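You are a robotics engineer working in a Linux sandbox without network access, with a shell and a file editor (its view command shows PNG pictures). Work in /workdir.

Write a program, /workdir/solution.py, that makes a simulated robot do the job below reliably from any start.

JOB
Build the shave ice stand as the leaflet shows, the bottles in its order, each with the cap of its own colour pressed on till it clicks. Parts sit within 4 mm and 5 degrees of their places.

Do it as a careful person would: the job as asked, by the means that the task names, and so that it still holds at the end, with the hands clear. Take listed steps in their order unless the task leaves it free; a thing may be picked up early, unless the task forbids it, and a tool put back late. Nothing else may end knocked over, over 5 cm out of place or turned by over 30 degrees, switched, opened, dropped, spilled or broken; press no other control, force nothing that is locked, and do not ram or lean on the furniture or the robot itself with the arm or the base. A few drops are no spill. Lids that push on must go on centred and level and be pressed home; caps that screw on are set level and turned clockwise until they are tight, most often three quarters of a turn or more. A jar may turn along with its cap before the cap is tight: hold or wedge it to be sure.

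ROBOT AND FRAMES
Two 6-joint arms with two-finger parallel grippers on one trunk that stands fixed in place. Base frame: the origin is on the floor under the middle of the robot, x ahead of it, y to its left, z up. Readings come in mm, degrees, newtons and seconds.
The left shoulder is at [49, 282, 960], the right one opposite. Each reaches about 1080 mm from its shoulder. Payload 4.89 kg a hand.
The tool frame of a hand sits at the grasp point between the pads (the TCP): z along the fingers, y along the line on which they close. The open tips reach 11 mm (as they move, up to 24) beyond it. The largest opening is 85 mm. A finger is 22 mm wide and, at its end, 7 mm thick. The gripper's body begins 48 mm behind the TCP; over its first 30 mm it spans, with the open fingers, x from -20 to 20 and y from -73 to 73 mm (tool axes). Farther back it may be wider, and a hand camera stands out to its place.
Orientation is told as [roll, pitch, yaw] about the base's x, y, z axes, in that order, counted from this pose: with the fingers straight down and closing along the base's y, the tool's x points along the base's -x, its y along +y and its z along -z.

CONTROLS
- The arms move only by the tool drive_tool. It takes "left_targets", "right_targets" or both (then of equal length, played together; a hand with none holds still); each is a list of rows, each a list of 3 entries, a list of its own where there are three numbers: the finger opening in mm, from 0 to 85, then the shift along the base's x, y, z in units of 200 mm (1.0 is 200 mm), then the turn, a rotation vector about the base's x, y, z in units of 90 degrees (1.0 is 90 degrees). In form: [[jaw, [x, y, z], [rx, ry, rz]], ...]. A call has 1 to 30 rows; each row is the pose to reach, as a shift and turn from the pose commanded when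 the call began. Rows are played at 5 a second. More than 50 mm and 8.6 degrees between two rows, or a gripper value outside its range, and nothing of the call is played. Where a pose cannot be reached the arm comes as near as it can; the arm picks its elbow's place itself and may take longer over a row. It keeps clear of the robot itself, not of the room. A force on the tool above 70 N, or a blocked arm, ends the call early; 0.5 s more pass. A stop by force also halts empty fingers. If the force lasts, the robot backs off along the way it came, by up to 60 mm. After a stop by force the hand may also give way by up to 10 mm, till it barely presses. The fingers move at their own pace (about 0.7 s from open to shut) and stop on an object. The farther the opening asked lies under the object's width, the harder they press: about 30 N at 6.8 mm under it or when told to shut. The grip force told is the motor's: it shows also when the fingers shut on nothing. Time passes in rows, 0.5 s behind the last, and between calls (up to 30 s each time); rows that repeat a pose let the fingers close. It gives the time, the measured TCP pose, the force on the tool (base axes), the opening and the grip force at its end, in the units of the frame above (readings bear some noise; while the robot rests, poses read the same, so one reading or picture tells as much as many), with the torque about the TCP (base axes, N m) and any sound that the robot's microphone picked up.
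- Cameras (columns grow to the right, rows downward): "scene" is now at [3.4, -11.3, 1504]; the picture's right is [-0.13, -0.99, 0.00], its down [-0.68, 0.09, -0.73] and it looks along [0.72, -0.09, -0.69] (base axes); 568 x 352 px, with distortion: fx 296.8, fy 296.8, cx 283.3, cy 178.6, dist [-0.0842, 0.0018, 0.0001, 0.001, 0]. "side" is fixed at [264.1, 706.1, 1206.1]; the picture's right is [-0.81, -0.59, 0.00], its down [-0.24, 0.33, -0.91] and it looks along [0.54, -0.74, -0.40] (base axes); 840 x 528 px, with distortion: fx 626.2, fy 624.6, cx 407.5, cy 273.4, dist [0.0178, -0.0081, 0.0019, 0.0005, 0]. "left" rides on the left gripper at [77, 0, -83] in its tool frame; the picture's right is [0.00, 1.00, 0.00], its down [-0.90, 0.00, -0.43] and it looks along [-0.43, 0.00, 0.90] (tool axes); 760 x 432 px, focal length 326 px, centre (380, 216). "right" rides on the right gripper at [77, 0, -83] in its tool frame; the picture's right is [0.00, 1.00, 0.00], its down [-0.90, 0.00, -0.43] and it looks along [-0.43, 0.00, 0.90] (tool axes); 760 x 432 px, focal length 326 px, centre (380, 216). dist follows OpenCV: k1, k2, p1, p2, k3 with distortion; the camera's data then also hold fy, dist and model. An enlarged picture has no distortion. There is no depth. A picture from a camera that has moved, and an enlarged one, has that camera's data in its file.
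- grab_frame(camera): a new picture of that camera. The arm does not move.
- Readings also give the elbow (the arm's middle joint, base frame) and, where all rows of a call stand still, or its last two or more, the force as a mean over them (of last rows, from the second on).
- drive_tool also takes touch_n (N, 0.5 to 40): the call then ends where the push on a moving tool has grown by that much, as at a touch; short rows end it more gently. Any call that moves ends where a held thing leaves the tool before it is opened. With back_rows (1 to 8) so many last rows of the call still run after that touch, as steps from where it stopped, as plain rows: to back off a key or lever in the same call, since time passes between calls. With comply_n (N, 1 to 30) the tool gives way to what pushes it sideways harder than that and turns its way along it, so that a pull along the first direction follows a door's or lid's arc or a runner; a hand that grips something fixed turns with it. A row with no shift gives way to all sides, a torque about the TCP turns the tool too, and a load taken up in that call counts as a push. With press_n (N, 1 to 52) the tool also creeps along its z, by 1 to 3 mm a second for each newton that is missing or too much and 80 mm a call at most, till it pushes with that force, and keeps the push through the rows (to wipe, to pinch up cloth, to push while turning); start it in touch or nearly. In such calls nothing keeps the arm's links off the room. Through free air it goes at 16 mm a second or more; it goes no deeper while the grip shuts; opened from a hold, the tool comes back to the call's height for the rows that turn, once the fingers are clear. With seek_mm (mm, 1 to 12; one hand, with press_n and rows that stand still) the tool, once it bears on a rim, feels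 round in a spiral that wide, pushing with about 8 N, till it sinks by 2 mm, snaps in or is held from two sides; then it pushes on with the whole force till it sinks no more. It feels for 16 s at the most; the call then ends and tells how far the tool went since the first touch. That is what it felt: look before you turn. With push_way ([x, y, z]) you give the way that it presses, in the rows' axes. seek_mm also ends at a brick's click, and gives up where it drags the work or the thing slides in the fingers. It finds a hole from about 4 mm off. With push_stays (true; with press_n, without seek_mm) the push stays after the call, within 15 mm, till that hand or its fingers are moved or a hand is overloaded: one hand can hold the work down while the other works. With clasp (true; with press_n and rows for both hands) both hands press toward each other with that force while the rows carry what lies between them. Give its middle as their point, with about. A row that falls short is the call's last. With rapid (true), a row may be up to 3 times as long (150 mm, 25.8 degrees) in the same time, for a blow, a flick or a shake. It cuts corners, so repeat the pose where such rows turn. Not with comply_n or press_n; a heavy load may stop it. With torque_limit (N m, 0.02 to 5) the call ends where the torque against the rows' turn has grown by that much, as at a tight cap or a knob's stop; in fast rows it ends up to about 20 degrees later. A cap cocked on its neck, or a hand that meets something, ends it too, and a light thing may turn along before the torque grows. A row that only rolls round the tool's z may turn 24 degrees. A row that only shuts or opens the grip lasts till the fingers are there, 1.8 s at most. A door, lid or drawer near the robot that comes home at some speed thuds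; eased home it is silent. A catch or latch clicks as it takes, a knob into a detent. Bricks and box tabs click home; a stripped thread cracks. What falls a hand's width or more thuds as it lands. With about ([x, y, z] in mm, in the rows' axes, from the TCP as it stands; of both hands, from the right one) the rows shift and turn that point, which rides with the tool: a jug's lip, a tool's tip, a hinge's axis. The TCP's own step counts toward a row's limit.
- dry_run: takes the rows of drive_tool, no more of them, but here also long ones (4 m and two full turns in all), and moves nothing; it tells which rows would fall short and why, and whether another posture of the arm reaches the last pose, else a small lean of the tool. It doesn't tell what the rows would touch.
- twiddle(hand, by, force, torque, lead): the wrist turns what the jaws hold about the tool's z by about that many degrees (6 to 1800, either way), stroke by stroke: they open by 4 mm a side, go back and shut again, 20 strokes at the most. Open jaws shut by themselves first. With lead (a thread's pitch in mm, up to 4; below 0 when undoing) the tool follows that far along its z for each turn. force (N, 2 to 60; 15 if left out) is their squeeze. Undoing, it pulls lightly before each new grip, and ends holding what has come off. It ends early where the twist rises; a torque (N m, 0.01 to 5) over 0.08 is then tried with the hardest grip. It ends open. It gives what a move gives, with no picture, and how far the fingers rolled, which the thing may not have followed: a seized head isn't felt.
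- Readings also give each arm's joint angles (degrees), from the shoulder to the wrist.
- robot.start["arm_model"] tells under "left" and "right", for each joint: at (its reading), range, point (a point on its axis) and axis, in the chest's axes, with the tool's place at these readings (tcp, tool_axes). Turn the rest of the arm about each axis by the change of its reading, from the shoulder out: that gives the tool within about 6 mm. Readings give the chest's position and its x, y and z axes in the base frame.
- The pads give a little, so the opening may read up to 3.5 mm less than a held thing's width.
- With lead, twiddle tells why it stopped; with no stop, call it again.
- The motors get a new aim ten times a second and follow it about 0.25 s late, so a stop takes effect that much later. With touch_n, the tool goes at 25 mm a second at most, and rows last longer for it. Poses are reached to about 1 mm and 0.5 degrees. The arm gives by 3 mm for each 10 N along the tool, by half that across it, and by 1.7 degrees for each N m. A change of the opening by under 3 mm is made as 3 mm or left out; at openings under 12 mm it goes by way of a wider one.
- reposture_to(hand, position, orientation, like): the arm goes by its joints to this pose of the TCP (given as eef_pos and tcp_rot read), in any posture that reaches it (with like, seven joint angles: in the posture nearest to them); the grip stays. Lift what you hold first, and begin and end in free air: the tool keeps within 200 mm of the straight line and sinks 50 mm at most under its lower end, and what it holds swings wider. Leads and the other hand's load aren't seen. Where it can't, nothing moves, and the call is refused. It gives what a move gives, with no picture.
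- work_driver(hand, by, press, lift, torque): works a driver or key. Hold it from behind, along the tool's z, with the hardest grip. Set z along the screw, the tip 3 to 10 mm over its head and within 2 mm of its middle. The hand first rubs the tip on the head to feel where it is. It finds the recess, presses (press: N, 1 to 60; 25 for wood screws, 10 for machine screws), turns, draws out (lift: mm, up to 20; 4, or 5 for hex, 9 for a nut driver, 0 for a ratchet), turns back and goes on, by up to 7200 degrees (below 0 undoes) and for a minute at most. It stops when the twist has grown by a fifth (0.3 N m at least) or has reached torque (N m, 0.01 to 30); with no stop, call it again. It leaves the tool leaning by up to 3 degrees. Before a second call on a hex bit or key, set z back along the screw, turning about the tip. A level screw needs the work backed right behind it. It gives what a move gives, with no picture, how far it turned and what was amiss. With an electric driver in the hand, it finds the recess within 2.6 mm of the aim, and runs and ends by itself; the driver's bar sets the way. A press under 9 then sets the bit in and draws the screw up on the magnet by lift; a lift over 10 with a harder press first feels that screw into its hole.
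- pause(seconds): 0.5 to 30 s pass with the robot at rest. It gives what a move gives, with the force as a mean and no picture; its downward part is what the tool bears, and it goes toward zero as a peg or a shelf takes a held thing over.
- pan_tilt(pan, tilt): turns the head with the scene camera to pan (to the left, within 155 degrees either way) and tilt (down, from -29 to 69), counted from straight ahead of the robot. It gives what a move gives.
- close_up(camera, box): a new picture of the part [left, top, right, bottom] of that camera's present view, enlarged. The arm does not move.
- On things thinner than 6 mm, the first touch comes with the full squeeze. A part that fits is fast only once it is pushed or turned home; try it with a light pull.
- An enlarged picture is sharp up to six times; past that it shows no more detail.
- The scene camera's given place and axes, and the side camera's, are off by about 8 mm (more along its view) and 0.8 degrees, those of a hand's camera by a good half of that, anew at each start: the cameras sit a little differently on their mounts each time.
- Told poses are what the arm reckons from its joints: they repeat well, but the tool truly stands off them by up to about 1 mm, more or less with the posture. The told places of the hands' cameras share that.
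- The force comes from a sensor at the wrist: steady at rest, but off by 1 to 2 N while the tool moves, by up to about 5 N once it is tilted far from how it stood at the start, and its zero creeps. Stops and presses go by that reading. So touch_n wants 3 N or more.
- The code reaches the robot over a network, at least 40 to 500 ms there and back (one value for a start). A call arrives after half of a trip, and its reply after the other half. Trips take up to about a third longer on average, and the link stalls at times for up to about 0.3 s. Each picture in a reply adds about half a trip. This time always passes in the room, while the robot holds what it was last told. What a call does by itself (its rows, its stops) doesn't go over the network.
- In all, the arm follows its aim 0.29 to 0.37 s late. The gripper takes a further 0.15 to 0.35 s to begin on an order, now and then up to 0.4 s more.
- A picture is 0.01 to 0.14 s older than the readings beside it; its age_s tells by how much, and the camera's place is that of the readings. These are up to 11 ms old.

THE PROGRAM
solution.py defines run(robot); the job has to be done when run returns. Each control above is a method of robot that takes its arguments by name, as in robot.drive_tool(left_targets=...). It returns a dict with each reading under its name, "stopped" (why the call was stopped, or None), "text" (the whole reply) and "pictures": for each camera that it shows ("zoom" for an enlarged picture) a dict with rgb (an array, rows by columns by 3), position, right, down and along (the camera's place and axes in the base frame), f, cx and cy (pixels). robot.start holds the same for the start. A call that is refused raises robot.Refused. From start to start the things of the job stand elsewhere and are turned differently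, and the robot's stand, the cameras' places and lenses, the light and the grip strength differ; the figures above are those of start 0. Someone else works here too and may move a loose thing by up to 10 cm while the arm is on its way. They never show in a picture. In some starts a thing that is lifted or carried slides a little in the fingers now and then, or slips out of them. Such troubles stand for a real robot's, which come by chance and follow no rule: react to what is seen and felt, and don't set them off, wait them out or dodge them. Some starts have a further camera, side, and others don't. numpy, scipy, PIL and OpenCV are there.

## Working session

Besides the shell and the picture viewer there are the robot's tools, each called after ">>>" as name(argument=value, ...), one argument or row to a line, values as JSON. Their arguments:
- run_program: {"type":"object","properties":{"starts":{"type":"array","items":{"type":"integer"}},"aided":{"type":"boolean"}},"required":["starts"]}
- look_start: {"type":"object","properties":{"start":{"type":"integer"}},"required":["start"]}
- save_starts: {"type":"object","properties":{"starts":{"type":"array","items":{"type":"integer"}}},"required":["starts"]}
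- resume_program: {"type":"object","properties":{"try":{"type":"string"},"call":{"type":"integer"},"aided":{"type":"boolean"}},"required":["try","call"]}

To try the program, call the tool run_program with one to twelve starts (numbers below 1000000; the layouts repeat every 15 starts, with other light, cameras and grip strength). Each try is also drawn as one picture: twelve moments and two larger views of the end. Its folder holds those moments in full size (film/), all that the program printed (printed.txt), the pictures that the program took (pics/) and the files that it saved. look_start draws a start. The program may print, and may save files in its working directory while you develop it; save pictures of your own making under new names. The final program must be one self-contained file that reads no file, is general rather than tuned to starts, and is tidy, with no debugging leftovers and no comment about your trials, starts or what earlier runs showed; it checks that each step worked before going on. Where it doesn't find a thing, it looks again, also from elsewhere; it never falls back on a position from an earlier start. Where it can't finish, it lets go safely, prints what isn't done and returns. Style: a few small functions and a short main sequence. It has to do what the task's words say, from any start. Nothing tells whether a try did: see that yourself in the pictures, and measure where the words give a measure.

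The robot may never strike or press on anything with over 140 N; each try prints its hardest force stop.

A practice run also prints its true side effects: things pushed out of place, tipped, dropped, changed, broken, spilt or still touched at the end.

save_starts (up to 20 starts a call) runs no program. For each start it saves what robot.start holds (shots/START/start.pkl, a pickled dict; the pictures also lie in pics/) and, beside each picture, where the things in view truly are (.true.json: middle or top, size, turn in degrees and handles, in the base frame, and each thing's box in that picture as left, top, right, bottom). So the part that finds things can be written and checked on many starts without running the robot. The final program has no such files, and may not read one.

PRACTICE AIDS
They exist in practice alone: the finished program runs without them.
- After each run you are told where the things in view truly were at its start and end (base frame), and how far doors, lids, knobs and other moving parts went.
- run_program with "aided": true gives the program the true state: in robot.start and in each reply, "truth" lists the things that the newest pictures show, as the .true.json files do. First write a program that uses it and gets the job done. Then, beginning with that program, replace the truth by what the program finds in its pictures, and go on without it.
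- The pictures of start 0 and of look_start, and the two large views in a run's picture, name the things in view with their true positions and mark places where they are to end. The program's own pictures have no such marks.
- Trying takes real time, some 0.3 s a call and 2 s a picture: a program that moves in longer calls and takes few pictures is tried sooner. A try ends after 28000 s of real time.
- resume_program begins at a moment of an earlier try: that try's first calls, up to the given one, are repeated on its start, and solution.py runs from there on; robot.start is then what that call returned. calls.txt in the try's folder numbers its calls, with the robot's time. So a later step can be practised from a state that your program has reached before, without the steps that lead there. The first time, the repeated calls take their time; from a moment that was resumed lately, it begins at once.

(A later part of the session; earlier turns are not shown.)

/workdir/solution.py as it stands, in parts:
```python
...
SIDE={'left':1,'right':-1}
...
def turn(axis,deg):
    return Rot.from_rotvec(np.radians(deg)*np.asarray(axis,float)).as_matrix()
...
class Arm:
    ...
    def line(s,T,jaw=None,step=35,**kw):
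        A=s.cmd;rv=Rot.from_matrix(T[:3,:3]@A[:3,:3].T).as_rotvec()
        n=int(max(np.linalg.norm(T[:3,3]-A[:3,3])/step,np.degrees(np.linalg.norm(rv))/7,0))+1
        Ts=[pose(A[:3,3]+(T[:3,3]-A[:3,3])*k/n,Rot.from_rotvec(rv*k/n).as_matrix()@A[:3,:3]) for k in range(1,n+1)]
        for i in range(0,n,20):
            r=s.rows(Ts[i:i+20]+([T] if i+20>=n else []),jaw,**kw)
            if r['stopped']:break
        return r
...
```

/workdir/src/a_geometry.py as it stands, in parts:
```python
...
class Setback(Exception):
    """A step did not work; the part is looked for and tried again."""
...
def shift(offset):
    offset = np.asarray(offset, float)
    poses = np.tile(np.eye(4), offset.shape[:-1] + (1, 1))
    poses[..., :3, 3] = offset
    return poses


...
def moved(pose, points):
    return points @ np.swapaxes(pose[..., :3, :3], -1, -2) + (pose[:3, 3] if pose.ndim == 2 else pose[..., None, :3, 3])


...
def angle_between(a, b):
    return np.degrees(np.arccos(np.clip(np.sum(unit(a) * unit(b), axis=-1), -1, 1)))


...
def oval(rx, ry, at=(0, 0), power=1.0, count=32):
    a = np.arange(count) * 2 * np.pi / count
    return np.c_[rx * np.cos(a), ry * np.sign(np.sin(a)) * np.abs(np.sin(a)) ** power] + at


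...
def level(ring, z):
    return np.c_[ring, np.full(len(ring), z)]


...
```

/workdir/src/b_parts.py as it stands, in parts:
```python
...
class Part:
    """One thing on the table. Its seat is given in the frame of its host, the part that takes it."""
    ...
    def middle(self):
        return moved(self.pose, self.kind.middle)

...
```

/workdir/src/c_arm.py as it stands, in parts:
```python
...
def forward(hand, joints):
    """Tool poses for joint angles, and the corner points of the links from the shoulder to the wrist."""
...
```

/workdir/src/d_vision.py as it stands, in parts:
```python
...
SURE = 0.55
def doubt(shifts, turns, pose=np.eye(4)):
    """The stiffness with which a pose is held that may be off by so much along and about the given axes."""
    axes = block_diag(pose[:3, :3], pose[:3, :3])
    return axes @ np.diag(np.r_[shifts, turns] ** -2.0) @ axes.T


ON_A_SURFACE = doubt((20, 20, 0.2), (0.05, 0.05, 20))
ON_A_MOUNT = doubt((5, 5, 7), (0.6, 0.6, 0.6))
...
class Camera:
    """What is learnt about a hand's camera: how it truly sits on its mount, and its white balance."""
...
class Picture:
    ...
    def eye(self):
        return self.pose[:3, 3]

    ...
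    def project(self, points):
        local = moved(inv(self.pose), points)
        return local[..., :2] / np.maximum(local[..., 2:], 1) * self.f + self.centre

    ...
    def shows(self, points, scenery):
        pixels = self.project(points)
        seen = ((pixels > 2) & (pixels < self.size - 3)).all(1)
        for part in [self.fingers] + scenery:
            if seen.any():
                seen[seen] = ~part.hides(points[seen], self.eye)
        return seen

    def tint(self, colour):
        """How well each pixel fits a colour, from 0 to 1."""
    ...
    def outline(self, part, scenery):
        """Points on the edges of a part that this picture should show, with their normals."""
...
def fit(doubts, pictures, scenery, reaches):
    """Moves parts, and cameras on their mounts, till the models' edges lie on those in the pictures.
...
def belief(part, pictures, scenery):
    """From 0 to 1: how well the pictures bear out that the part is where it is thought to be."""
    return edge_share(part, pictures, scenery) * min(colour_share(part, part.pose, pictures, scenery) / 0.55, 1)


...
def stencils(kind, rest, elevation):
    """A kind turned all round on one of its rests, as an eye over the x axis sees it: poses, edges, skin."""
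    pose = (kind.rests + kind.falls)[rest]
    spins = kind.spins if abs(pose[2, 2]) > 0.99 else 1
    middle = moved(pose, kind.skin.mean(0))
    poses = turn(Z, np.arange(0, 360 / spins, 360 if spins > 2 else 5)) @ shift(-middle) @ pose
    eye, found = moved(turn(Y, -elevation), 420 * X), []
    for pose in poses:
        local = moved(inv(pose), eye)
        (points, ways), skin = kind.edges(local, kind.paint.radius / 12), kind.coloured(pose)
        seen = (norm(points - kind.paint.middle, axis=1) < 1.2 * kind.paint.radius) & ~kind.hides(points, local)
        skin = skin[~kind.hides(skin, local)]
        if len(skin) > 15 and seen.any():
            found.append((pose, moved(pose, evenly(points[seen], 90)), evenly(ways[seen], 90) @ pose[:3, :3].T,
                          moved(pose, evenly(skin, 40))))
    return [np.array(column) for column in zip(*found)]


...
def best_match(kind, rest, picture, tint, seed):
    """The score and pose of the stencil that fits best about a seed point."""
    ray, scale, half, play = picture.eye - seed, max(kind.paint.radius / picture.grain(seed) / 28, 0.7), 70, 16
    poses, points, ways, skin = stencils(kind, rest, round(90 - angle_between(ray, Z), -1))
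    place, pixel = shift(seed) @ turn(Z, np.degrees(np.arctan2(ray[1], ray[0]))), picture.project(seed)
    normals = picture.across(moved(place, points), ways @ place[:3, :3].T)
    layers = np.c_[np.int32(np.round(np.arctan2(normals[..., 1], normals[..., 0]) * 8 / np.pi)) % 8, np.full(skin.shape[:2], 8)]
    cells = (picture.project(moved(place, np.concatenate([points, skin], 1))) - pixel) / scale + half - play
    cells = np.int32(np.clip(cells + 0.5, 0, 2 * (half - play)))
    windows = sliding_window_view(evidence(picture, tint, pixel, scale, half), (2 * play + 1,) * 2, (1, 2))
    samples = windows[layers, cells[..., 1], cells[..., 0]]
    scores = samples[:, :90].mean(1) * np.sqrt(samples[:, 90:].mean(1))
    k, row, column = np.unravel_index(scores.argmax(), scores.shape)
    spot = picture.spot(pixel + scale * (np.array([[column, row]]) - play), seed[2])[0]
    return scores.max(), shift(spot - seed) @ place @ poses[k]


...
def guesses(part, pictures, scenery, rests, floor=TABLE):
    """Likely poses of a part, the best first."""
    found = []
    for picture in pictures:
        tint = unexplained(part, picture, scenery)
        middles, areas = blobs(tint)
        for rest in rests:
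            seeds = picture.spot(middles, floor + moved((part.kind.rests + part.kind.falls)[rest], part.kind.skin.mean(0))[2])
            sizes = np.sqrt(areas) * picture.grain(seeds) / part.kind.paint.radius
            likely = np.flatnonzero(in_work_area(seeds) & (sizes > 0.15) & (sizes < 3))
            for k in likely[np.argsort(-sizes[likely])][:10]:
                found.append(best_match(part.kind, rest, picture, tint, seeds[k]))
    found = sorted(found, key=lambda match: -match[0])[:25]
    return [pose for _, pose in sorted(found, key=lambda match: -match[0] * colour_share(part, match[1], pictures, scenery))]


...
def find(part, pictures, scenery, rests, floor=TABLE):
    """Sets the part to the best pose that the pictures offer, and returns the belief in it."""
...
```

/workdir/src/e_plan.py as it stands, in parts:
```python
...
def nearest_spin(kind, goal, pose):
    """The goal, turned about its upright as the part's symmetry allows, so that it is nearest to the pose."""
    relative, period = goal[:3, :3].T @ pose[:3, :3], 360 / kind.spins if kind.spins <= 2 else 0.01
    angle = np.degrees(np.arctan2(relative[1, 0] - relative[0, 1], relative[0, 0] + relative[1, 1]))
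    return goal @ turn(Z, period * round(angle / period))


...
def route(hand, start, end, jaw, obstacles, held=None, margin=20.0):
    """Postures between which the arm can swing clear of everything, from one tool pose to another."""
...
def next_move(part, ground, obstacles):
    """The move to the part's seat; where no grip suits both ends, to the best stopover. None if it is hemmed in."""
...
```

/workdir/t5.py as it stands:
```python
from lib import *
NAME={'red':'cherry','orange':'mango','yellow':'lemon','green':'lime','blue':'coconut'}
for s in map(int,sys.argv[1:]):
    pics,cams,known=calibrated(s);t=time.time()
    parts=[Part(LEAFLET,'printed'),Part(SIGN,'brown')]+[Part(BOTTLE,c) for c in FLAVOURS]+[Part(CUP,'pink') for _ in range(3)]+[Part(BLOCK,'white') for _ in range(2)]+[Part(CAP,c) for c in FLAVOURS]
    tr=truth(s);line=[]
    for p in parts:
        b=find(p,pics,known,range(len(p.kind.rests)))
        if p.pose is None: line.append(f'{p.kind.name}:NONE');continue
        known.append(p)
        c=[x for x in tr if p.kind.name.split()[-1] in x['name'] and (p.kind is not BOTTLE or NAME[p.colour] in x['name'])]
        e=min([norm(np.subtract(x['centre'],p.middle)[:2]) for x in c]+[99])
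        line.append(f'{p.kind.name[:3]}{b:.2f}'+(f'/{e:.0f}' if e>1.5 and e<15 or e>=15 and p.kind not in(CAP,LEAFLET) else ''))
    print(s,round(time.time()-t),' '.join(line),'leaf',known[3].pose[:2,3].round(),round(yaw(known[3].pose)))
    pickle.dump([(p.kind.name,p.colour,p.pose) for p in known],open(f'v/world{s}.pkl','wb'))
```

```bash
cd /workdir && cat > src/f_robot.py <<'E'


# ---------------------------------------------------------------- driving an arm

def tool_pose(hand, place, heading=0, tilt=0, spin=0):
    """A pose given for the left hand, mirrored if it is for the right."""
    side = SIDE[hand]
    return shift(np.multiply(place, (1, side, 1))) @ turn(Z, side * heading) @ turn(Y, -tilt) @ turn(Z, side * spin) @ FINGERS_DOWN


class Arm:
    def __init__(self, robot, hand):
        self.robot, self.hand, self.reading = robot, hand, robot.start
        self.jaw, self.camera, self.clicked = 85.0, Camera(), False
        self.held = None    # the part in the hand, with its pose in the tool frame

    def read(self, name):
        return self.reading[f"{self.hand}_{name}"]

    @property
    def pose(self):
        rotation = Rotation.from_euler("xyz", self.read("tcp_rot"), degrees=True)
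        return shift(self.read("eef_pos")) @ turn(rotation.as_rotvec(degrees=True)) @ FINGERS_DOWN

    def look(self):
        data = self.robot.grab_frame(camera=self.hand)["pictures"][self.hand]
        keep(data, self)  #DEV
        return Picture(data, self.camera, self.pose, self.read("width"))

    def play(self, poses, **options):
        """Drives through the poses. Returns why the robot stopped, if it did."""
        start = self.pose
        for rows in np.array_split(poses, len(poses) // 21 + 1):
            targets = [[float(self.jaw), (offset / 200).tolist(), (rotation / 90).tolist()]
                       for offset, rotation in (difference(start, pose) for pose in rows)]
            self.reading, start = self.robot.drive_tool(**{f"{self.hand}_targets": targets}, **options), rows[-1]
            trace(self, options)  #DEV
            self.clicked |= "click" in str(self.reading.get("sound", "")).lower()
            if self.reading["stopped"]:
                return self.reading["stopped"]
        return None

    def glide(self, *targets, step=25.0, **options):
        """Goes straight to each target in turn."""
        poses = [self.pose]
        for target in targets:
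            offset, rotation = difference(poses[-1], target)
            poses += list(line(poses[-1], target, int(max(norm(offset) / step, norm(rotation) / 5)) + 1))
        return self.play(poses[1:] + poses[-1:], **options)

    def swing(self, postures):
        """Follows a route of postures, starting and ending gently."""
        joints = np.vstack([np.linspace(a, b, 80) for a, b in zip(postures, postures[1:])])
        poses = forward(self.hand, joints)[0]
        turns = Rotation.from_matrix(poses[1:, :3, :3] @ poses[:-1, :3, :3].transpose(0, 2, 1)).magnitude()
        effort = np.r_[0, np.cumsum(np.maximum(norm(np.diff(poses[:, :3, 3], axis=0), axis=1) / 40, np.degrees(turns) / 7.5))]
        count = int(effort[-1] * (1.2 if self.held else 1)) + 4
        speeds = np.minimum(np.minimum(np.arange(1, count + 1), np.arange(count, 0, -1)), 3)
        marks = np.r_[np.cumsum(speeds) / speeds.sum(), 1] * effort[-1]
        return self.play(forward(self.hand, np.transpose([np.interp(marks, effort, column) for column in joints.T]))[0])

    def set_jaw(self, opening):
        self.jaw = float(np.clip(opening, 0, 85))
        self.play([self.pose])
E
cat > src/g_job.py <<'E'


# ---------------------------------------------------------------- knowing what is where

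PARKED = ((400, 560, 1100),)
LOOKOUTS = [((620, 330, 1110), 0, 10), ((760, 420, 1060), 0, 0, -70), ((840, 330, 1040), 0, 8),
            ((760, 60, 1040), -25, 20), ((760, -20, 1020), -25, 5, 95)]
NUDGED = doubt((1.5, 1.5, 0.5), (0.1, 0.1, 0.4))


class Job:
    def __init__(self, robot):
        self.arms = {hand: Arm(robot, hand) for hand in SIDE}
        self.base, self.leaflet, self.sign = Part(BASE, "teal"), Part(LEAFLET, "printed"), Part(SIGN, "brown")
        self.bottle_rail, self.cup_rail = Part(BOTTLE_RAIL, "tan"), Part(CUP_RAIL, "brown")
        self.bottles, self.caps = ([Part(kind, colour) for colour in FLAVOURS] for kind in (BOTTLE, CAP))
        self.cups, self.blocks = [Part(CUP, "pink") for _ in range(3)], [Part(BLOCK, "white") for _ in range(2)]
        self.things = [self.base, self.bottle_rail, self.cup_rail, self.leaflet, self.sign,
                       *self.bottles, *self.cups, *self.blocks, *self.caps]
        self.steps = [self.blocks, [self.cup_rail], [self.bottle_rail], self.bottles, self.caps, self.cups, [self.sign]]
        self.ground = None    # the outline of the table as far as things have been seen on it

    def known(self, but=None):
        return [thing for thing in self.things if thing.pose is not None and thing is not but]


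def travel(job, arm, target):
    """Takes the hand, and what it holds, to a pose by a free way. The other arm gets out of the way first."""
    for other in job.arms.values():
        rest = tool_pose(other.hand, *PARKED)
        if other is not arm and norm(other.pose[:3, 3] - rest[:3, 3]) > 20:
            swing_to(job, other, rest)
    swing_to(job, arm, target)


def swing_to(job, arm, target):
    postures = route(arm.hand, arm.pose, target, max(arm.jaw, arm.read("width")), job.known(), arm.held)
    if postures is None:
        raise Setback("no free way")
    stopped = arm.swing(postures)
    if stopped or norm(arm.pose[:3, 3] - target[:3, 3]) > 8:
        raise Setback(f"stopped on the way: {stopped}")


def tour(job, hand, lookouts):
    arm, pictures = job.arms[hand], []
    arm.jaw = 85
    for lookout in lookouts:
        travel(job, arm, tool_pose(hand, *lookout))
        pictures.append(arm.look())
    return pictures


def calibrate(job, pictures):
    """Finds the base and the rails, and from them how the cameras sit on the hands."""
    marks = [job.base, job.bottle_rail, job.cup_rail]
    for reaches in ((16, 12, 8, 5, 3), (4, 2.5, 1.5, 1, 1)):
        found = [mark for mark in marks if find(mark, pictures, [], mark.kind.rests)]
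        fit({**dict.fromkeys(found, ON_A_SURFACE), **{arm.camera: ON_A_MOUNT for arm in job.arms.values()}}, pictures, found, reaches)


def read_order(job, pictures):
    """The bottles' colours from left to right, as the leaflet's view from above shows them."""
    dots, votes = moved(job.leaflet.pose, LEAFLET_DOTS[:, None] + 3 * level(oval(1, 1, count=8), 0)[:, (0, 2, 1)]), np.zeros((5, 5))
    for picture in pictures:
        for k, dot in enumerate(dots):
            pixels = np.int32(picture.project(dot[picture.shows(dot, job.known())]) + 0.5)
            votes[k] += [picture.tint(colour)[pixels[:, 1], pixels[:, 0]].sum() for colour in FLAVOURS]
    note("votes", votes.round().astype(int).tolist())  #DEV
    return linear_sum_assignment(-votes)[1]


def assign_seats(job, order):
    across = lambda part: moved(inv(job.base.pose), part.middle)[0]
    seats = [(job.cup_rail, job.base, (0, SOCKET_Y - PEG_Y, PLATE_TOP + LOW_STEP)),
             (job.bottle_rail, job.base, (0, SOCKET_Y + PEG_Y, PLATE_TOP + HIGH_STEP)), (job.sign, job.base, (0, SIGN_Y, PLATE_TOP))]
    seats += [(block, job.base, (x, SOCKET_Y, PLATE_TOP)) for block, x in zip(sorted(job.blocks, key=across), (-SOCKET_X, SOCKET_X))]
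    seats += [(job.bottles[k], job.bottle_rail, ((place - 2) * BOTTLE_PITCH, 0, -HIGH_STEP)) for place, k in enumerate(order)]
    seats += [(cap, bottle, Z * (NECK_TOP - CAP_DEPTH)) for cap, bottle in zip(job.caps, job.bottles)]
    seats += [(cup, job.cup_rail, ((place - 1) * CUP_PITCH, 0, -LOW_STEP)) for place, cup in enumerate(sorted(job.cups, key=across))]
    for part, host, offset in seats:
        part.host, part.seat = host, shift(offset)


def survey(job):
    pictures = tour(job, "left", LOOKOUTS) + tour(job, "right", LOOKOUTS)
    calibrate(job, pictures)
    for thing in job.things[3:]:
        sure = find(thing, pictures, job.known(), thing.kind.rests)
        note(thing, round(sure, 2), None if thing.pose is None else thing.middle.round())  #DEV
    job.ground = cv2.convexHull(np.float32([thing.middle[:2] for thing in job.known()]))
    assign_seats(job, read_order(job, pictures))


def hunt(job, part):
    """Looks for a part from one lookout after another."""
    part.pose, pictures = None, []
    for hand in SIDE:
        pictures += tour(job, hand, LOOKOUTS)
        for floor in (TABLE, TABLE + PLATE_TOP):
            if find(part, pictures, job.known(part), part.kind.rests + part.kind.falls, floor) > SURE:
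                return
    part.pose = None
    raise Setback(f"{part} not found")


# ---------------------------------------------------------------- picking and placing

def pick_up(job, part, move):
    arm, planned = job.arms[move.hand], part.pose
    arm.jaw = move.grip.opening
    travel(job, arm, shift(move.approach) @ move.pick)
    pictures = [arm.look()]
    fit({part: ON_A_SURFACE}, pictures, job.known(), (5, 3, 1.5, 1))
    sure = belief(part, pictures, job.known())
    note("at pick", round(sure, 2), np.r_[difference(planned, part.pose)].round(1))  #DEV
    show(pictures[0], job.known())  #DEV
    if sure < SURE:
        part.pose = None
        if find(part, pictures, job.known(), part.kind.rests) < SURE:
            part.pose = None
        raise Setback("it is not where it was")
    tool = part.pose @ inv(planned) @ move.pick
    if arm.glide(shift(move.approach) @ tool, tool, step=8, touch_n=6) and norm(arm.pose[:3, 3] - tool[:3, 3]) > 2.5:
        arm.glide(shift(move.approach) @ arm.pose)
        raise Setback("touched something on the way down")
    arm.set_jaw(move.grip.width - (4 if part.kind is CUP else 8))
    if abs(arm.read("width") + 1.5 - move.grip.width) > 5:
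        let_go(arm, move.grip.opening, move.approach)
        raise Setback("the grip missed")
    arm.held, part.pose = Part(part.kind, part.colour, inv(move.grip.pose)), None
    arm.glide(shift(28 * Z) @ arm.pose, step=10)


def let_go(arm, opening, retreat):
    arm.held = None
    arm.set_jaw(opening)
    arm.glide(shift(retreat * 0.1) @ arm.pose, shift(retreat) @ arm.pose, step=15)


def measure_in_hand(job, arm, host):
    """Sees how the part now lies in the fingers, and where its host is, in one picture."""
    pictures, tool = [arm.look()], arm.pose
    carried = Part(arm.held.kind, arm.held.colour, tool @ arm.held.pose)
    doubts = {carried: doubt((2, 0.5, 2), (1, 4, 1), tool), **({host: NUDGED} if host else {})}
    was = host.pose if host else np.eye(4)  #DEV
    fit(doubts, pictures, job.known() + [carried], (6, 4, 2, 1, 0.7))
    sure = belief(carried, pictures, job.known())
    note("in hand", round(sure, 2), np.r_[difference(arm.held.pose, inv(tool) @ carried.pose)].round(1), "host", np.r_[difference(was, host.pose if host else was)].round(1))  #DEV
    show(pictures[0], job.known() + [carried])  #DEV
    arm.held.pose = inv(tool) @ carried.pose
    return sure


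def put_down(job, part, move):
    arm, kind = job.arms[move.hand], part.kind
    entry = ENTRY[kind] * move.is_seat
    travel(job, arm, shift(Z * (entry + 15)) @ move.place)
    measure_in_hand(job, arm, part.host if move.is_seat else None)
    goal = nearest_spin(kind, part.host.pose @ part.seat, arm.pose @ arm.held.pose) if move.is_seat else move.goal
    tool = goal @ inv(arm.held.pose)
    arm.glide(shift(Z * (entry + 14)) @ tool, shift(Z * (entry + 4)) @ tool)
    arm.glide(shift(Z * max(entry - 10, 0)) @ tool, step=2, touch_n=5) or arm.glide(shift(-2 * Z) @ tool, step=4, touch_n=5)
    note("left over", (arm.pose[:3, 3] - tool[:3, 3]).round(1))  #DEV
    if kind is CAP and move.is_seat:
        arm.play([arm.pose] * 8, press_n=30, push_way=[0, 0, -1])
        note("pressed", (arm.pose[:3, 3] - tool[:3, 3]).round(1), arm.reading["text"][-200:])  #DEV
    let_go(arm, move.grip.opening, move.retreat)
    part.pose = goal
    pictures = [arm.look()]
    fit({part: doubt((2, 2, 1.5), (2, 2, 2)) if move.is_seat else ON_A_SURFACE}, pictures, job.known(), (5, 3, 1.5, 1))
    note("after", round(belief(part, pictures, job.known()), 2), (part.middle - moved(goal, kind.middle)).round(1), difference(goal, part.pose)[1].round(1))  #DEV
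    show(pictures[0], job.known())  #DEV
    part.done = move.is_seat


def install(job, part):
    for _ in range(5):
        try:
            if part.pose is None:
                hunt(job, part)
            move = next_move(part, job.ground, job.known(part))
            if move is None:
                return
            note("==", part, move.hand, move.grip.width, "seat" if move.is_seat else "stop", angle_between(move.pick[:3, 2], -Z).round(), angle_between(move.place[:3, 2], -Z).round())  #DEV
            pick_up(job, part, move)
            put_down(job, part, move)
            if part.done:
                return
        except Setback as setback:
            print(f"{part}: {setback}")
            for arm in job.arms.values():
                if arm.held:
                    let_go(arm, 85, 50 * Z)


def run(robot):
    job = Job(robot)
    survey(job)
    for step in job.steps:
        for part in sorted(step, key=lambda part: part.middle[0]):
            install(job, part)
    print("not done:", [str(part) for step in job.steps for part in step if not part.done])
E
cat > src/y_dev.py <<'E'


import pickle, time, os
LOG = open("notes.txt", "w", buffering=1)
COUNT = [0, 0]
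np.set_printoptions(precision=1, suppress=True, linewidth=200)


def note(*words):
    print(*words, file=LOG)


def trace(arm, options):
    COUNT[0] += 1
    r = arm.reading
    extra = {k: v for k, v in r.items() if not k.startswith(("left_", "right_", "chest", "head", "clock", "text", "pictures", "stopped", "arm_model", "truth"))}
    note(f"   {COUNT[0]} t={r['clock']:.0f} {arm.hand[0]} {arm.pose[:3, 3]} F{np.array(arm.read('contact_force'))} w{arm.read('width')}/{arm.jaw:.0f} g{arm.read('grasp_force'):.0f}", options or "", r["stopped"] or "", extra or "")


def keep(data, arm):
    COUNT[0] += 1
    COUNT[1] = COUNT[0]
    pickle.dump(dict(pic={k: v for k, v in data.items() if k != "rgb"}, hand=arm.hand, tool=arm.pose, width=arm.read("width"), mount=arm.camera.pose, gains=arm.camera.gains,
                     held=arm.held and (arm.held.kind.name, arm.held.colour, arm.held.pose)), open(f"look{COUNT[0]:03d}.pkl", "wb"))


def show(picture, parts):
    image = np.uint8(picture.rgb).copy()
    for part in parts:
        for q in picture.project(picture.outline(part, parts)[0]):
            cv2.circle(image, tuple(np.int32(q * 16)), 12, (255, 0, 255) if part.colour not in ("pink", "red") else (0, 255, 0), -1, cv2.LINE_AA, 4)
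    cv2.imwrite(f"fit{COUNT[1]:03d}.jpg", image[..., ::-1])
    pickle.dump([(p.kind.name, p.colour, p.pose, p.done) for p in parts], open(f"world{COUNT[1]:03d}.pkl", "wb"))
    note("   pic", COUNT[1])
E
python - <<'E'
s=open('/workdir/src/d_vision.py').read()
s=s.replace("    pose = (kind.rests + kind.falls)[rest]\n    spins =","    pose = np.reshape(rest, (4, 4))\n    spins =").replace("stencils(kind, rest, round(","stencils(kind, tuple(rest.flat), round(").replace("moved((part.kind.rests + part.kind.falls)[rest], part.kind.skin.mean(0))","moved(rest, part.kind.skin.mean(0))")
s=s.replace("spins = kind.spins if abs","repeats = kind.spins if abs").replace("np.arange(0, 360 / spins, 360 if spins > 2 else 5)","np.arange(0, 360 / repeats, 360 if repeats > 2 else 5)")
open('/workdir/src/d_vision.py','w').write(s)
E
sed -i 's/range(len(p.kind.rests))/p.kind.rests/' t5.py
cat > build.sh <<'E'
#!/bin/bash
cd /workdir
if [ "$1" = final ]; then cat src/[a-x]_*.py | grep -v '#DEV' > solution.py; else cat src/[a-y]_*.py > solution.py; fi
python -m py_compile solution.py && wc -l solution.py
E
chmod +x build.sh; ./build.sh
```

```text
1253 solution.py
```

>>> run_program(
  starts=[0,4],
)

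```text
start 0: the program ran to its end; ended at 781 s after 286 calls; force stops 0; side effects: none; picture: runs/007_start0/film.png
truly, at the start (base frame, mm): stand base middle [865.0, -100.0, 752.0], turned -90.0 degrees; five-hole rail middle [675.0, 109.0, 745.0], turned -87.0 degrees; three-hole rail middle [680.0, -300.0, 745.0], turned -91.0 degrees; surfboard sign middle [902.0, -405.0, 833.0], turned -53.0 degrees; stepped end block middle [626.0, -214.0, 769.0], turned 0.0 degrees; stepped end block middle [767.0, -365.0, 769.0], turned -160.0 degrees; cherry bottle middle [1084.0, 167.0, 795.0], turned 2.0 degrees; mango bottle middle [919.0, 155.0, 795.0], turned -41.0 degrees; lemon bottle middle [1039.0, 249.0, 795.0], turned 147.0 degrees; lime bottle middle [776.0, 327.0, 795.0], turned -98.0 degrees; coconut bottle middle [969.0, 377.0, 795.0], turned -73.0 degrees; shave ice cup middle [738.0, -557.0, 770.0], turned 23.0 degrees; shave ice cup middle [891.0, -550.0, 770.0], turned 109.0 degrees; shave ice cup middle [1124.0, -377.0, 770.0], turned -76.0 degrees; nozzle cap middle [841.0, 194.0, 750.0], turned 178.0 degrees; nozzle cap middle [759.0, 150.0, 750.0], turned 93.0 degrees
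truly, at the end (base frame, mm): stand base middle [865.0, -100.0, 752.0], turned -90.0 degrees; five-hole rail middle [888.0, -99.0, 807.0], turned -90.0 degrees; three-hole rail middle [814.0, -99.0, 782.0], turned 90.0 degrees; surfboard sign middle [1005.0, -83.0, 831.0], turned -80.0 degrees; stepped end block middle [851.0, 60.0, 786.0], turned -90.0 degrees; stepped end block middle [851.0, -260.0, 786.0], turned -90.0 degrees; cherry bottle middle [889.0, 14.0, 812.0], turned -45.0 degrees; mango bottle middle [889.0, -41.0, 812.0], turned -53.0 degrees; lemon bottle middle [887.0, -99.0, 812.0], turned 79.0 degrees; lime bottle middle [887.0, -156.0, 812.0], turned -124.0 degrees; coconut bottle middle [889.0, -213.0, 812.0], turned -125.0 degrees; shave ice cup middle [814.0, -189.0, 787.0], turned 47.0 degrees; shave ice cup middle [814.0, -98.0, 787.0], turned 152.0 degrees; shave ice cup middle [1124.0, -377.0, 770.0], turned -76.0 degrees; nozzle cap middle [889.0, 14.0, 876.0], turned 96.0 degrees; nozzle cap middle [889.0, -41.0, 876.0], turned 155.0 degrees
not done: ['pink cup']

start 4: the program ran to its end; ended at 859 s after 329 calls; force stops 0; side effects: none; picture: runs/007_start4/film.png
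truly, at the start (base frame, mm): stand base middle [881.0, -92.0, 752.0], turned -93.0 degrees; five-hole rail middle [691.0, 95.0, 745.0], turned -88.0 degrees; three-hole rail middle [698.0, -294.0, 745.0], turned -89.0 degrees; surfboard sign middle [957.0, -374.0, 833.0], turned -92.0 degrees; stepped end block middle [822.0, -320.0, 769.0], turned -98.0 degrees; stepped end block middle [712.0, -560.0, 769.0], turned -13.0 degrees; cherry bottle middle [819.0, 206.0, 795.0], turned -173.0 degrees; mango bottle middle [960.0, 380.0, 795.0], turned 106.0 degrees; lemon bottle middle [750.0, 337.0, 795.0], turned -88.0 degrees; lime bottle middle [838.0, 275.0, 795.0], turned -87.0 degrees; coconut bottle middle [923.0, 187.0, 795.0], turned -162.0 degrees; shave ice cup middle [1093.0, -470.0, 770.0], turned 161.0 degrees; shave ice cup middle [820.0, -435.0, 770.0], turned -92.0 degrees; shave ice cup middle [880.0, -628.0, 770.0], turned -59.0 degrees; nozzle cap middle [771.0, 280.0, 750.0], turned 111.0 degrees; nozzle cap middle [689.0, 364.0, 750.0], turned -6.0 degrees
truly, at the end (base frame, mm): stand base middle [880.0, -92.0, 752.0], turned -93.0 degrees; five-hole rail middle [903.0, -94.0, 807.0], turned -93.0 degrees; three-hole rail middle [828.0, -90.0, 782.0], turned 87.0 degrees; surfboard sign middle [954.0, -96.0, 850.0], turned -93.0 degrees; stepped end block middle [873.0, 68.0, 786.0], turned -93.0 degrees; stepped end block middle [856.0, -251.0, 786.0], turned -93.0 degrees; cherry bottle middle [907.0, 20.0, 812.0], turned 130.0 degrees; mango bottle middle [904.0, -37.0, 812.0], turned 46.0 degrees; lemon bottle middle [904.0, -93.0, 812.0], turned -109.0 degrees; lime bottle middle [791.0, 347.0, 759.0], turned -178.0 degrees;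 coconut bottle middle [896.0, -209.0, 812.0], turned -180.0 degrees; shave ice cup middle [828.0, -91.0, 787.0], turned -173.0 degrees; shave ice cup middle [880.0, -312.0, 761.0], turned -62.0 degrees; shave ice cup middle [824.0, -181.0, 787.0], turned -17.0 degrees; nozzle cap middle [907.0, 20.0, 877.0], turned -17.0 degrees; nozzle cap middle [904.0, -37.0, 876.0], turned 146.0 degrees
red cap: it is not where it was
red cap: it is not where it was
blue cap: it is not where it was
pink cup: stopped on the way: stopped in row 7 (right hand): the held thing left the tool; the commanded pose is now the measured one
not done: ['pink cup']
```

```bash
cd /workdir && grep -v '^   ' runs/007_start0/notes.txt | cut -c1-170 | sed -n '18,200p'
```

```text
votes [[57, 0, 0, 0, 0], [0, 58, 0, 0, 0], [0, 0, 55, 0, 0], [0, 0, 0, 44, 0], [0, 0, 0, 0, 38]]
== white end block left 18 seat 0.0 0.0
at pick 0.94 [-0.  0. -0. -0. -0. -0.]
in hand 0.96 [-0.1  0.2 -1.1 -0.3  2.   0.3] host [-0.6 -0.2 -1.   0.1  0.1 -0. ]
left over [-0.5 -0.1  5.6]
after 0.97 [-0.7 -0.3  3. ] [-0.1 -0.   0.3]
== white end block right 18 seat 0.0 0.0
at pick 0.98 [ 0.  -0.2 -0.2  0.  -0.   0.2]
in hand 0.87 [ 0.1  0.1  0.1  0.3 -0.2 -0.2] host [ 0.7  1.3 -1.5  0.1 -0.   0.3]
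left over [-0.5 -0.6  4.4]
after 0.97 [-0.5 -0.6  4.2] [-0.1 -0.2 -0.1]
== brown three-hole rail right 54 seat 0.0 0.0
at pick 0.96 [-0.   0.2  0.1 -0.   0.   0. ]
in hand 0.81 [-0.3  0.5 -0.2 -0.5 -0.1 -0.2] host [ 0.2 -0.5 -0.4  0.   0.   0. ]
left over [-0.4  0.2  4.1]
after 0.87 [-0.   0.   3.9] [-0.1 -0.5 -0.2]
== tan five-hole rail right 54 seat 0.0 0.0
at pick 0.95 [ 0.  -0.  -0.1  0.   0.   0. ]
in hand 0.98 [-0.2  0.4  0.2  0.2 -0.4  0.3] host [-0.2  2.   0.8  0.1  0.   0.1]
left over [-0.1 -0.6  4.2]
after 0.96 [ 0.2 -1.7  3.7] [-0.2 -0.4 -0.3]
== green bottle left 38 seat 30.0 30.0
at pick 0.89 [ 1.2 -0.2 -0.2  0.  -0.   5.9]
in hand 0.75 [-0.1 -0.1  0.2  0.  -3.6  0. ] host [ 0.1 -0.   0.8 -0.  -0.   0.1]
left over [-0.1  0.2  0.8]
after 0.69 [-0.3  0.2 -1. ] [ 0.3 -0.2 -0.1]
== orange bottle left 38 seat 20.0 20.0
at pick 0.9 [ 0.4 -0.2  0.  -0.  -0.   0.7]
in hand 0.86 [-0.2 -0.   0.2  0.  -0.2  0. ] host [ 0.  -0.  -0.2 -0.   0.  -0.1]
left over [ 0.  -0.4 -0.5]
after 0.86 [-0.6 -0.1  0.3] [-0.3 -0.4  0.1]
== blue bottle left 19 seat 40.0 40.0
at pick 0.87 [ 1.1 -0.5 -0.2 -0.  -0.   6. ]
in hand 0.88 [-1.3 -0.8  1.8  0.3 -3.3 -0. ] host [-0.3 -0.5  0.1 -0.  -0.   0.1]
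left over [-0.4 -0.2  0.9]
after 0.55 [ 0.7 -0.  -1.8] [ 0.   0.1 -0.3]
== yellow bottle left 38 seat 30.0 30.0
at pick 0.95 [ 0.4 -0.4 -0.  -0.  -0.  -1.5]
in hand 0.87 [-0.8  0.3 -0.4 -0.2 -0.4  0.2] host [ 0.1  0.1  0.   0.  -0.  -0.1]
left over [0.  0.3 0.2]
after 0.89 [ 0.1 -0.1 -0.2] [-0.6 -0.5 -0. ]
== red bottle left 19 seat 40.0 40.0
at pick 0.89 [ 0.4 -0.8 -0.2 -0.  -0.   5.4]
in hand 0.91 [ 0.3 -0.3  1.7  0.2  0.7 -0.1] host [ 0.2 -0.3  0.  -0.  -0.  -0. ]
left over [-0.2 -0.3 -0.5]
after 0.85 [ 0.3 -1.  -0.9] [-0.2 -0.3  0.2]
== green cap left 26 seat 54.0 60.0
at pick 0.88 [ 0.   0.7 -0.  -0.   0.   1.2]
in hand 0.41 [-0.1  0.3  0.6 -0.3 -1.3  0.6] host [-0.6  0.3  0.9 -0.   0.1  0. ]
left over [ 0.4 -0.6  2. ]
pressed [-0.1 -0.3 -2.6]  a turn about the tool's z of: [180.0, -160.0]
chest position: [-0.7, 0.1, 960.0]
chest axes: [[1.0, 0.0, 0.0008], [0.0, 1.0, -0.0002], [-0.0008, 0.0002, 1.0]]
head pan, tilt: [-7.2, 43.5]
heard: snap
after 0.84 [ 0.7 -0.9  0.5] [-0.4 -0.1 -0.1]
== orange cap left 26 seat 54.0 60.0
at pick 0.88 [-0.2 -0.6  0.   0.  -0.   0.1]
in hand 0.38 [-1.9 -0.1  2.   0.   0.1 -0. ] host [ 0.7 -0.5  0.1 -0.   0.1  0. ]
left over [0.3 0.6 2.2]
pressed [ 0.1  0.3 -0.9]  allow a turn about the tool's z of: [180.0, -170.0]
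chest position: [-0.6, -0.1, 960.1]
chest axes: [[1.0, 0.0, 0.0008], [0.0, 1.0, 0.0], [-0.0008, 0.0, 1.0]]
head pan, tilt: [-7.2, 43.5]
heard: snap
after 0.79 [ 2.9  0.6 -0.2] [-0.2 -1.2  0.2]
== red cap left 26 seat 44.0 70.0
at pick 0.9 [ 0.2 -0.  -0.2 -0.  -0.   0.9]
in hand 0.87 [-0.4  0.2  0.7  0.1 -0.2  0.3] host [-0.7  0.7  0.3  0.   0.1  0. ]
left over [-0.1  0.1  1.9]
pressed [-0.4  1.1 -0.1] s allow a turn about the tool's z of: [310.0, -40.0]
chest position: [-0.7, -0.1, 959.8]
chest axes: [[1.0, 0.0, 0.0007], [0.0, 1.0, 0.0], [-0.0007, 0.0, 1.0]]
head pan, tilt: [-7.2, 43.5]
heard: snap
after 0.81 [ 1.  -0.4  1. ] [ 0.5 -0.5  0. ]
== blue cap left 26 stop 15.0 6.0
at pick 0.89 [-0.  -0.3 -0.1  0.  -0.  -0.3]
in hand 0.91 [-0.6 -0.1  1.2 -0.2  0.2 -0.2] host [0. 0. 0. 0. 0. 0.]
left over [ 0.4 -0.5 -1.4]
after 0.92 [-3.3 -2.2 -0.1] [-0.  -0.   9.8]
== blue cap right 26 seat 54.0 60.0
at pick 0.91 [ 1.1 -0.7 -0.  -0.  -0.  -0.2]
in hand 0.53 [-2.1  0.2  1.9 -0.5  0.7  1. ] host [-1.8  1.8  1.2  0.  -0.   0. ]
left over [0.3 0.2 2.4]
pressed [-0.2 -0.  -0.2]  a turn about the tool's z of: [180.0, -160.0]
chest position: [-0.8, 0.2, 960.0]
chest axes: [[1.0, 0.0, 0.0008], [0.0, 1.0, -0.0002], [-0.0008, 0.0002, 1.0]]
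head pan, tilt: [-7.2, 43.5]
heard: snap
after 0.87 [ 2.  -1.2  0.1] [-0.2 -0.2  0.1]
== yellow cap left 26 seat 44.0 71.0
at pick 0.85 [ 0.7  0.6 -0.  -0.   0.   0.7]
in hand 0.51 [-1.4 -0.   1.6  0.  -0.3 -0. ] host [ 1.4 -0.   0.7 -0.   0.   0. ]
left over [-0.7  0.   2.6]
pressed [-0.9  0.2 -2.6]  a turn about the tool's z of: [180.0, -170.0]
chest position: [-0.5, 0.2, 959.9]
chest axes: [[1.0, 0.0, 0.0007], [0.0, 1.0, -0.0001], [-0.0007, 0.0001, 1.0]]
head pan, tilt: [-7.2, 43.5]
heard: snap
after 0.87 [ 0.6 -0.6 -0.5] [0.8 1.8 0. ]
== pink cup right 57.5 seat 0.0 0.0
at pick 0.84 [-0.3  0.1 -0.  -0.   0.  -1.4]
in hand 0.76 [-0.1  0.7  1.2 -0.3 -0.3  0. ] host [ 0.9  1.1  0.3 -0.1  0.1 -0. ]
left over [ 0. -0. -1.]
after 0.79 [-0.8 -0.4  0.8] [-0.2 -0.3 -0.3]
== pink cup right 57.5 seat 10.0 10.0
at pick 0.76 [ 0.2  0.1 -0.1 -0.   0.  -2.7]
in hand 0.82 [-0.1  0.7  1.4 -0.5  0.4  0.2] host [-0.2 -0.1 -0.1  0.   0.  -0.1]
left over [ 0.3  0.6 -0.7]
after 0.76 [-0.1  0.2 -0.2] [ 0.3 -1.4  0.8]
== brown sign right 11.8 seat 50.0 50.0
at pick 0.97 [-0.1  0.2  0.4 -0.   0.   0.2]
in hand 0.27 [ 0.5 -0.7 -1.7  0.2  0.  -0.5] host [0. 0. 0. 0. 0. 0.]
left over [-0.5  0.  11.8]
after 0.01 [ 0.5  0.9 -0.5] [ 2.1 -0.6 -1.4]
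```

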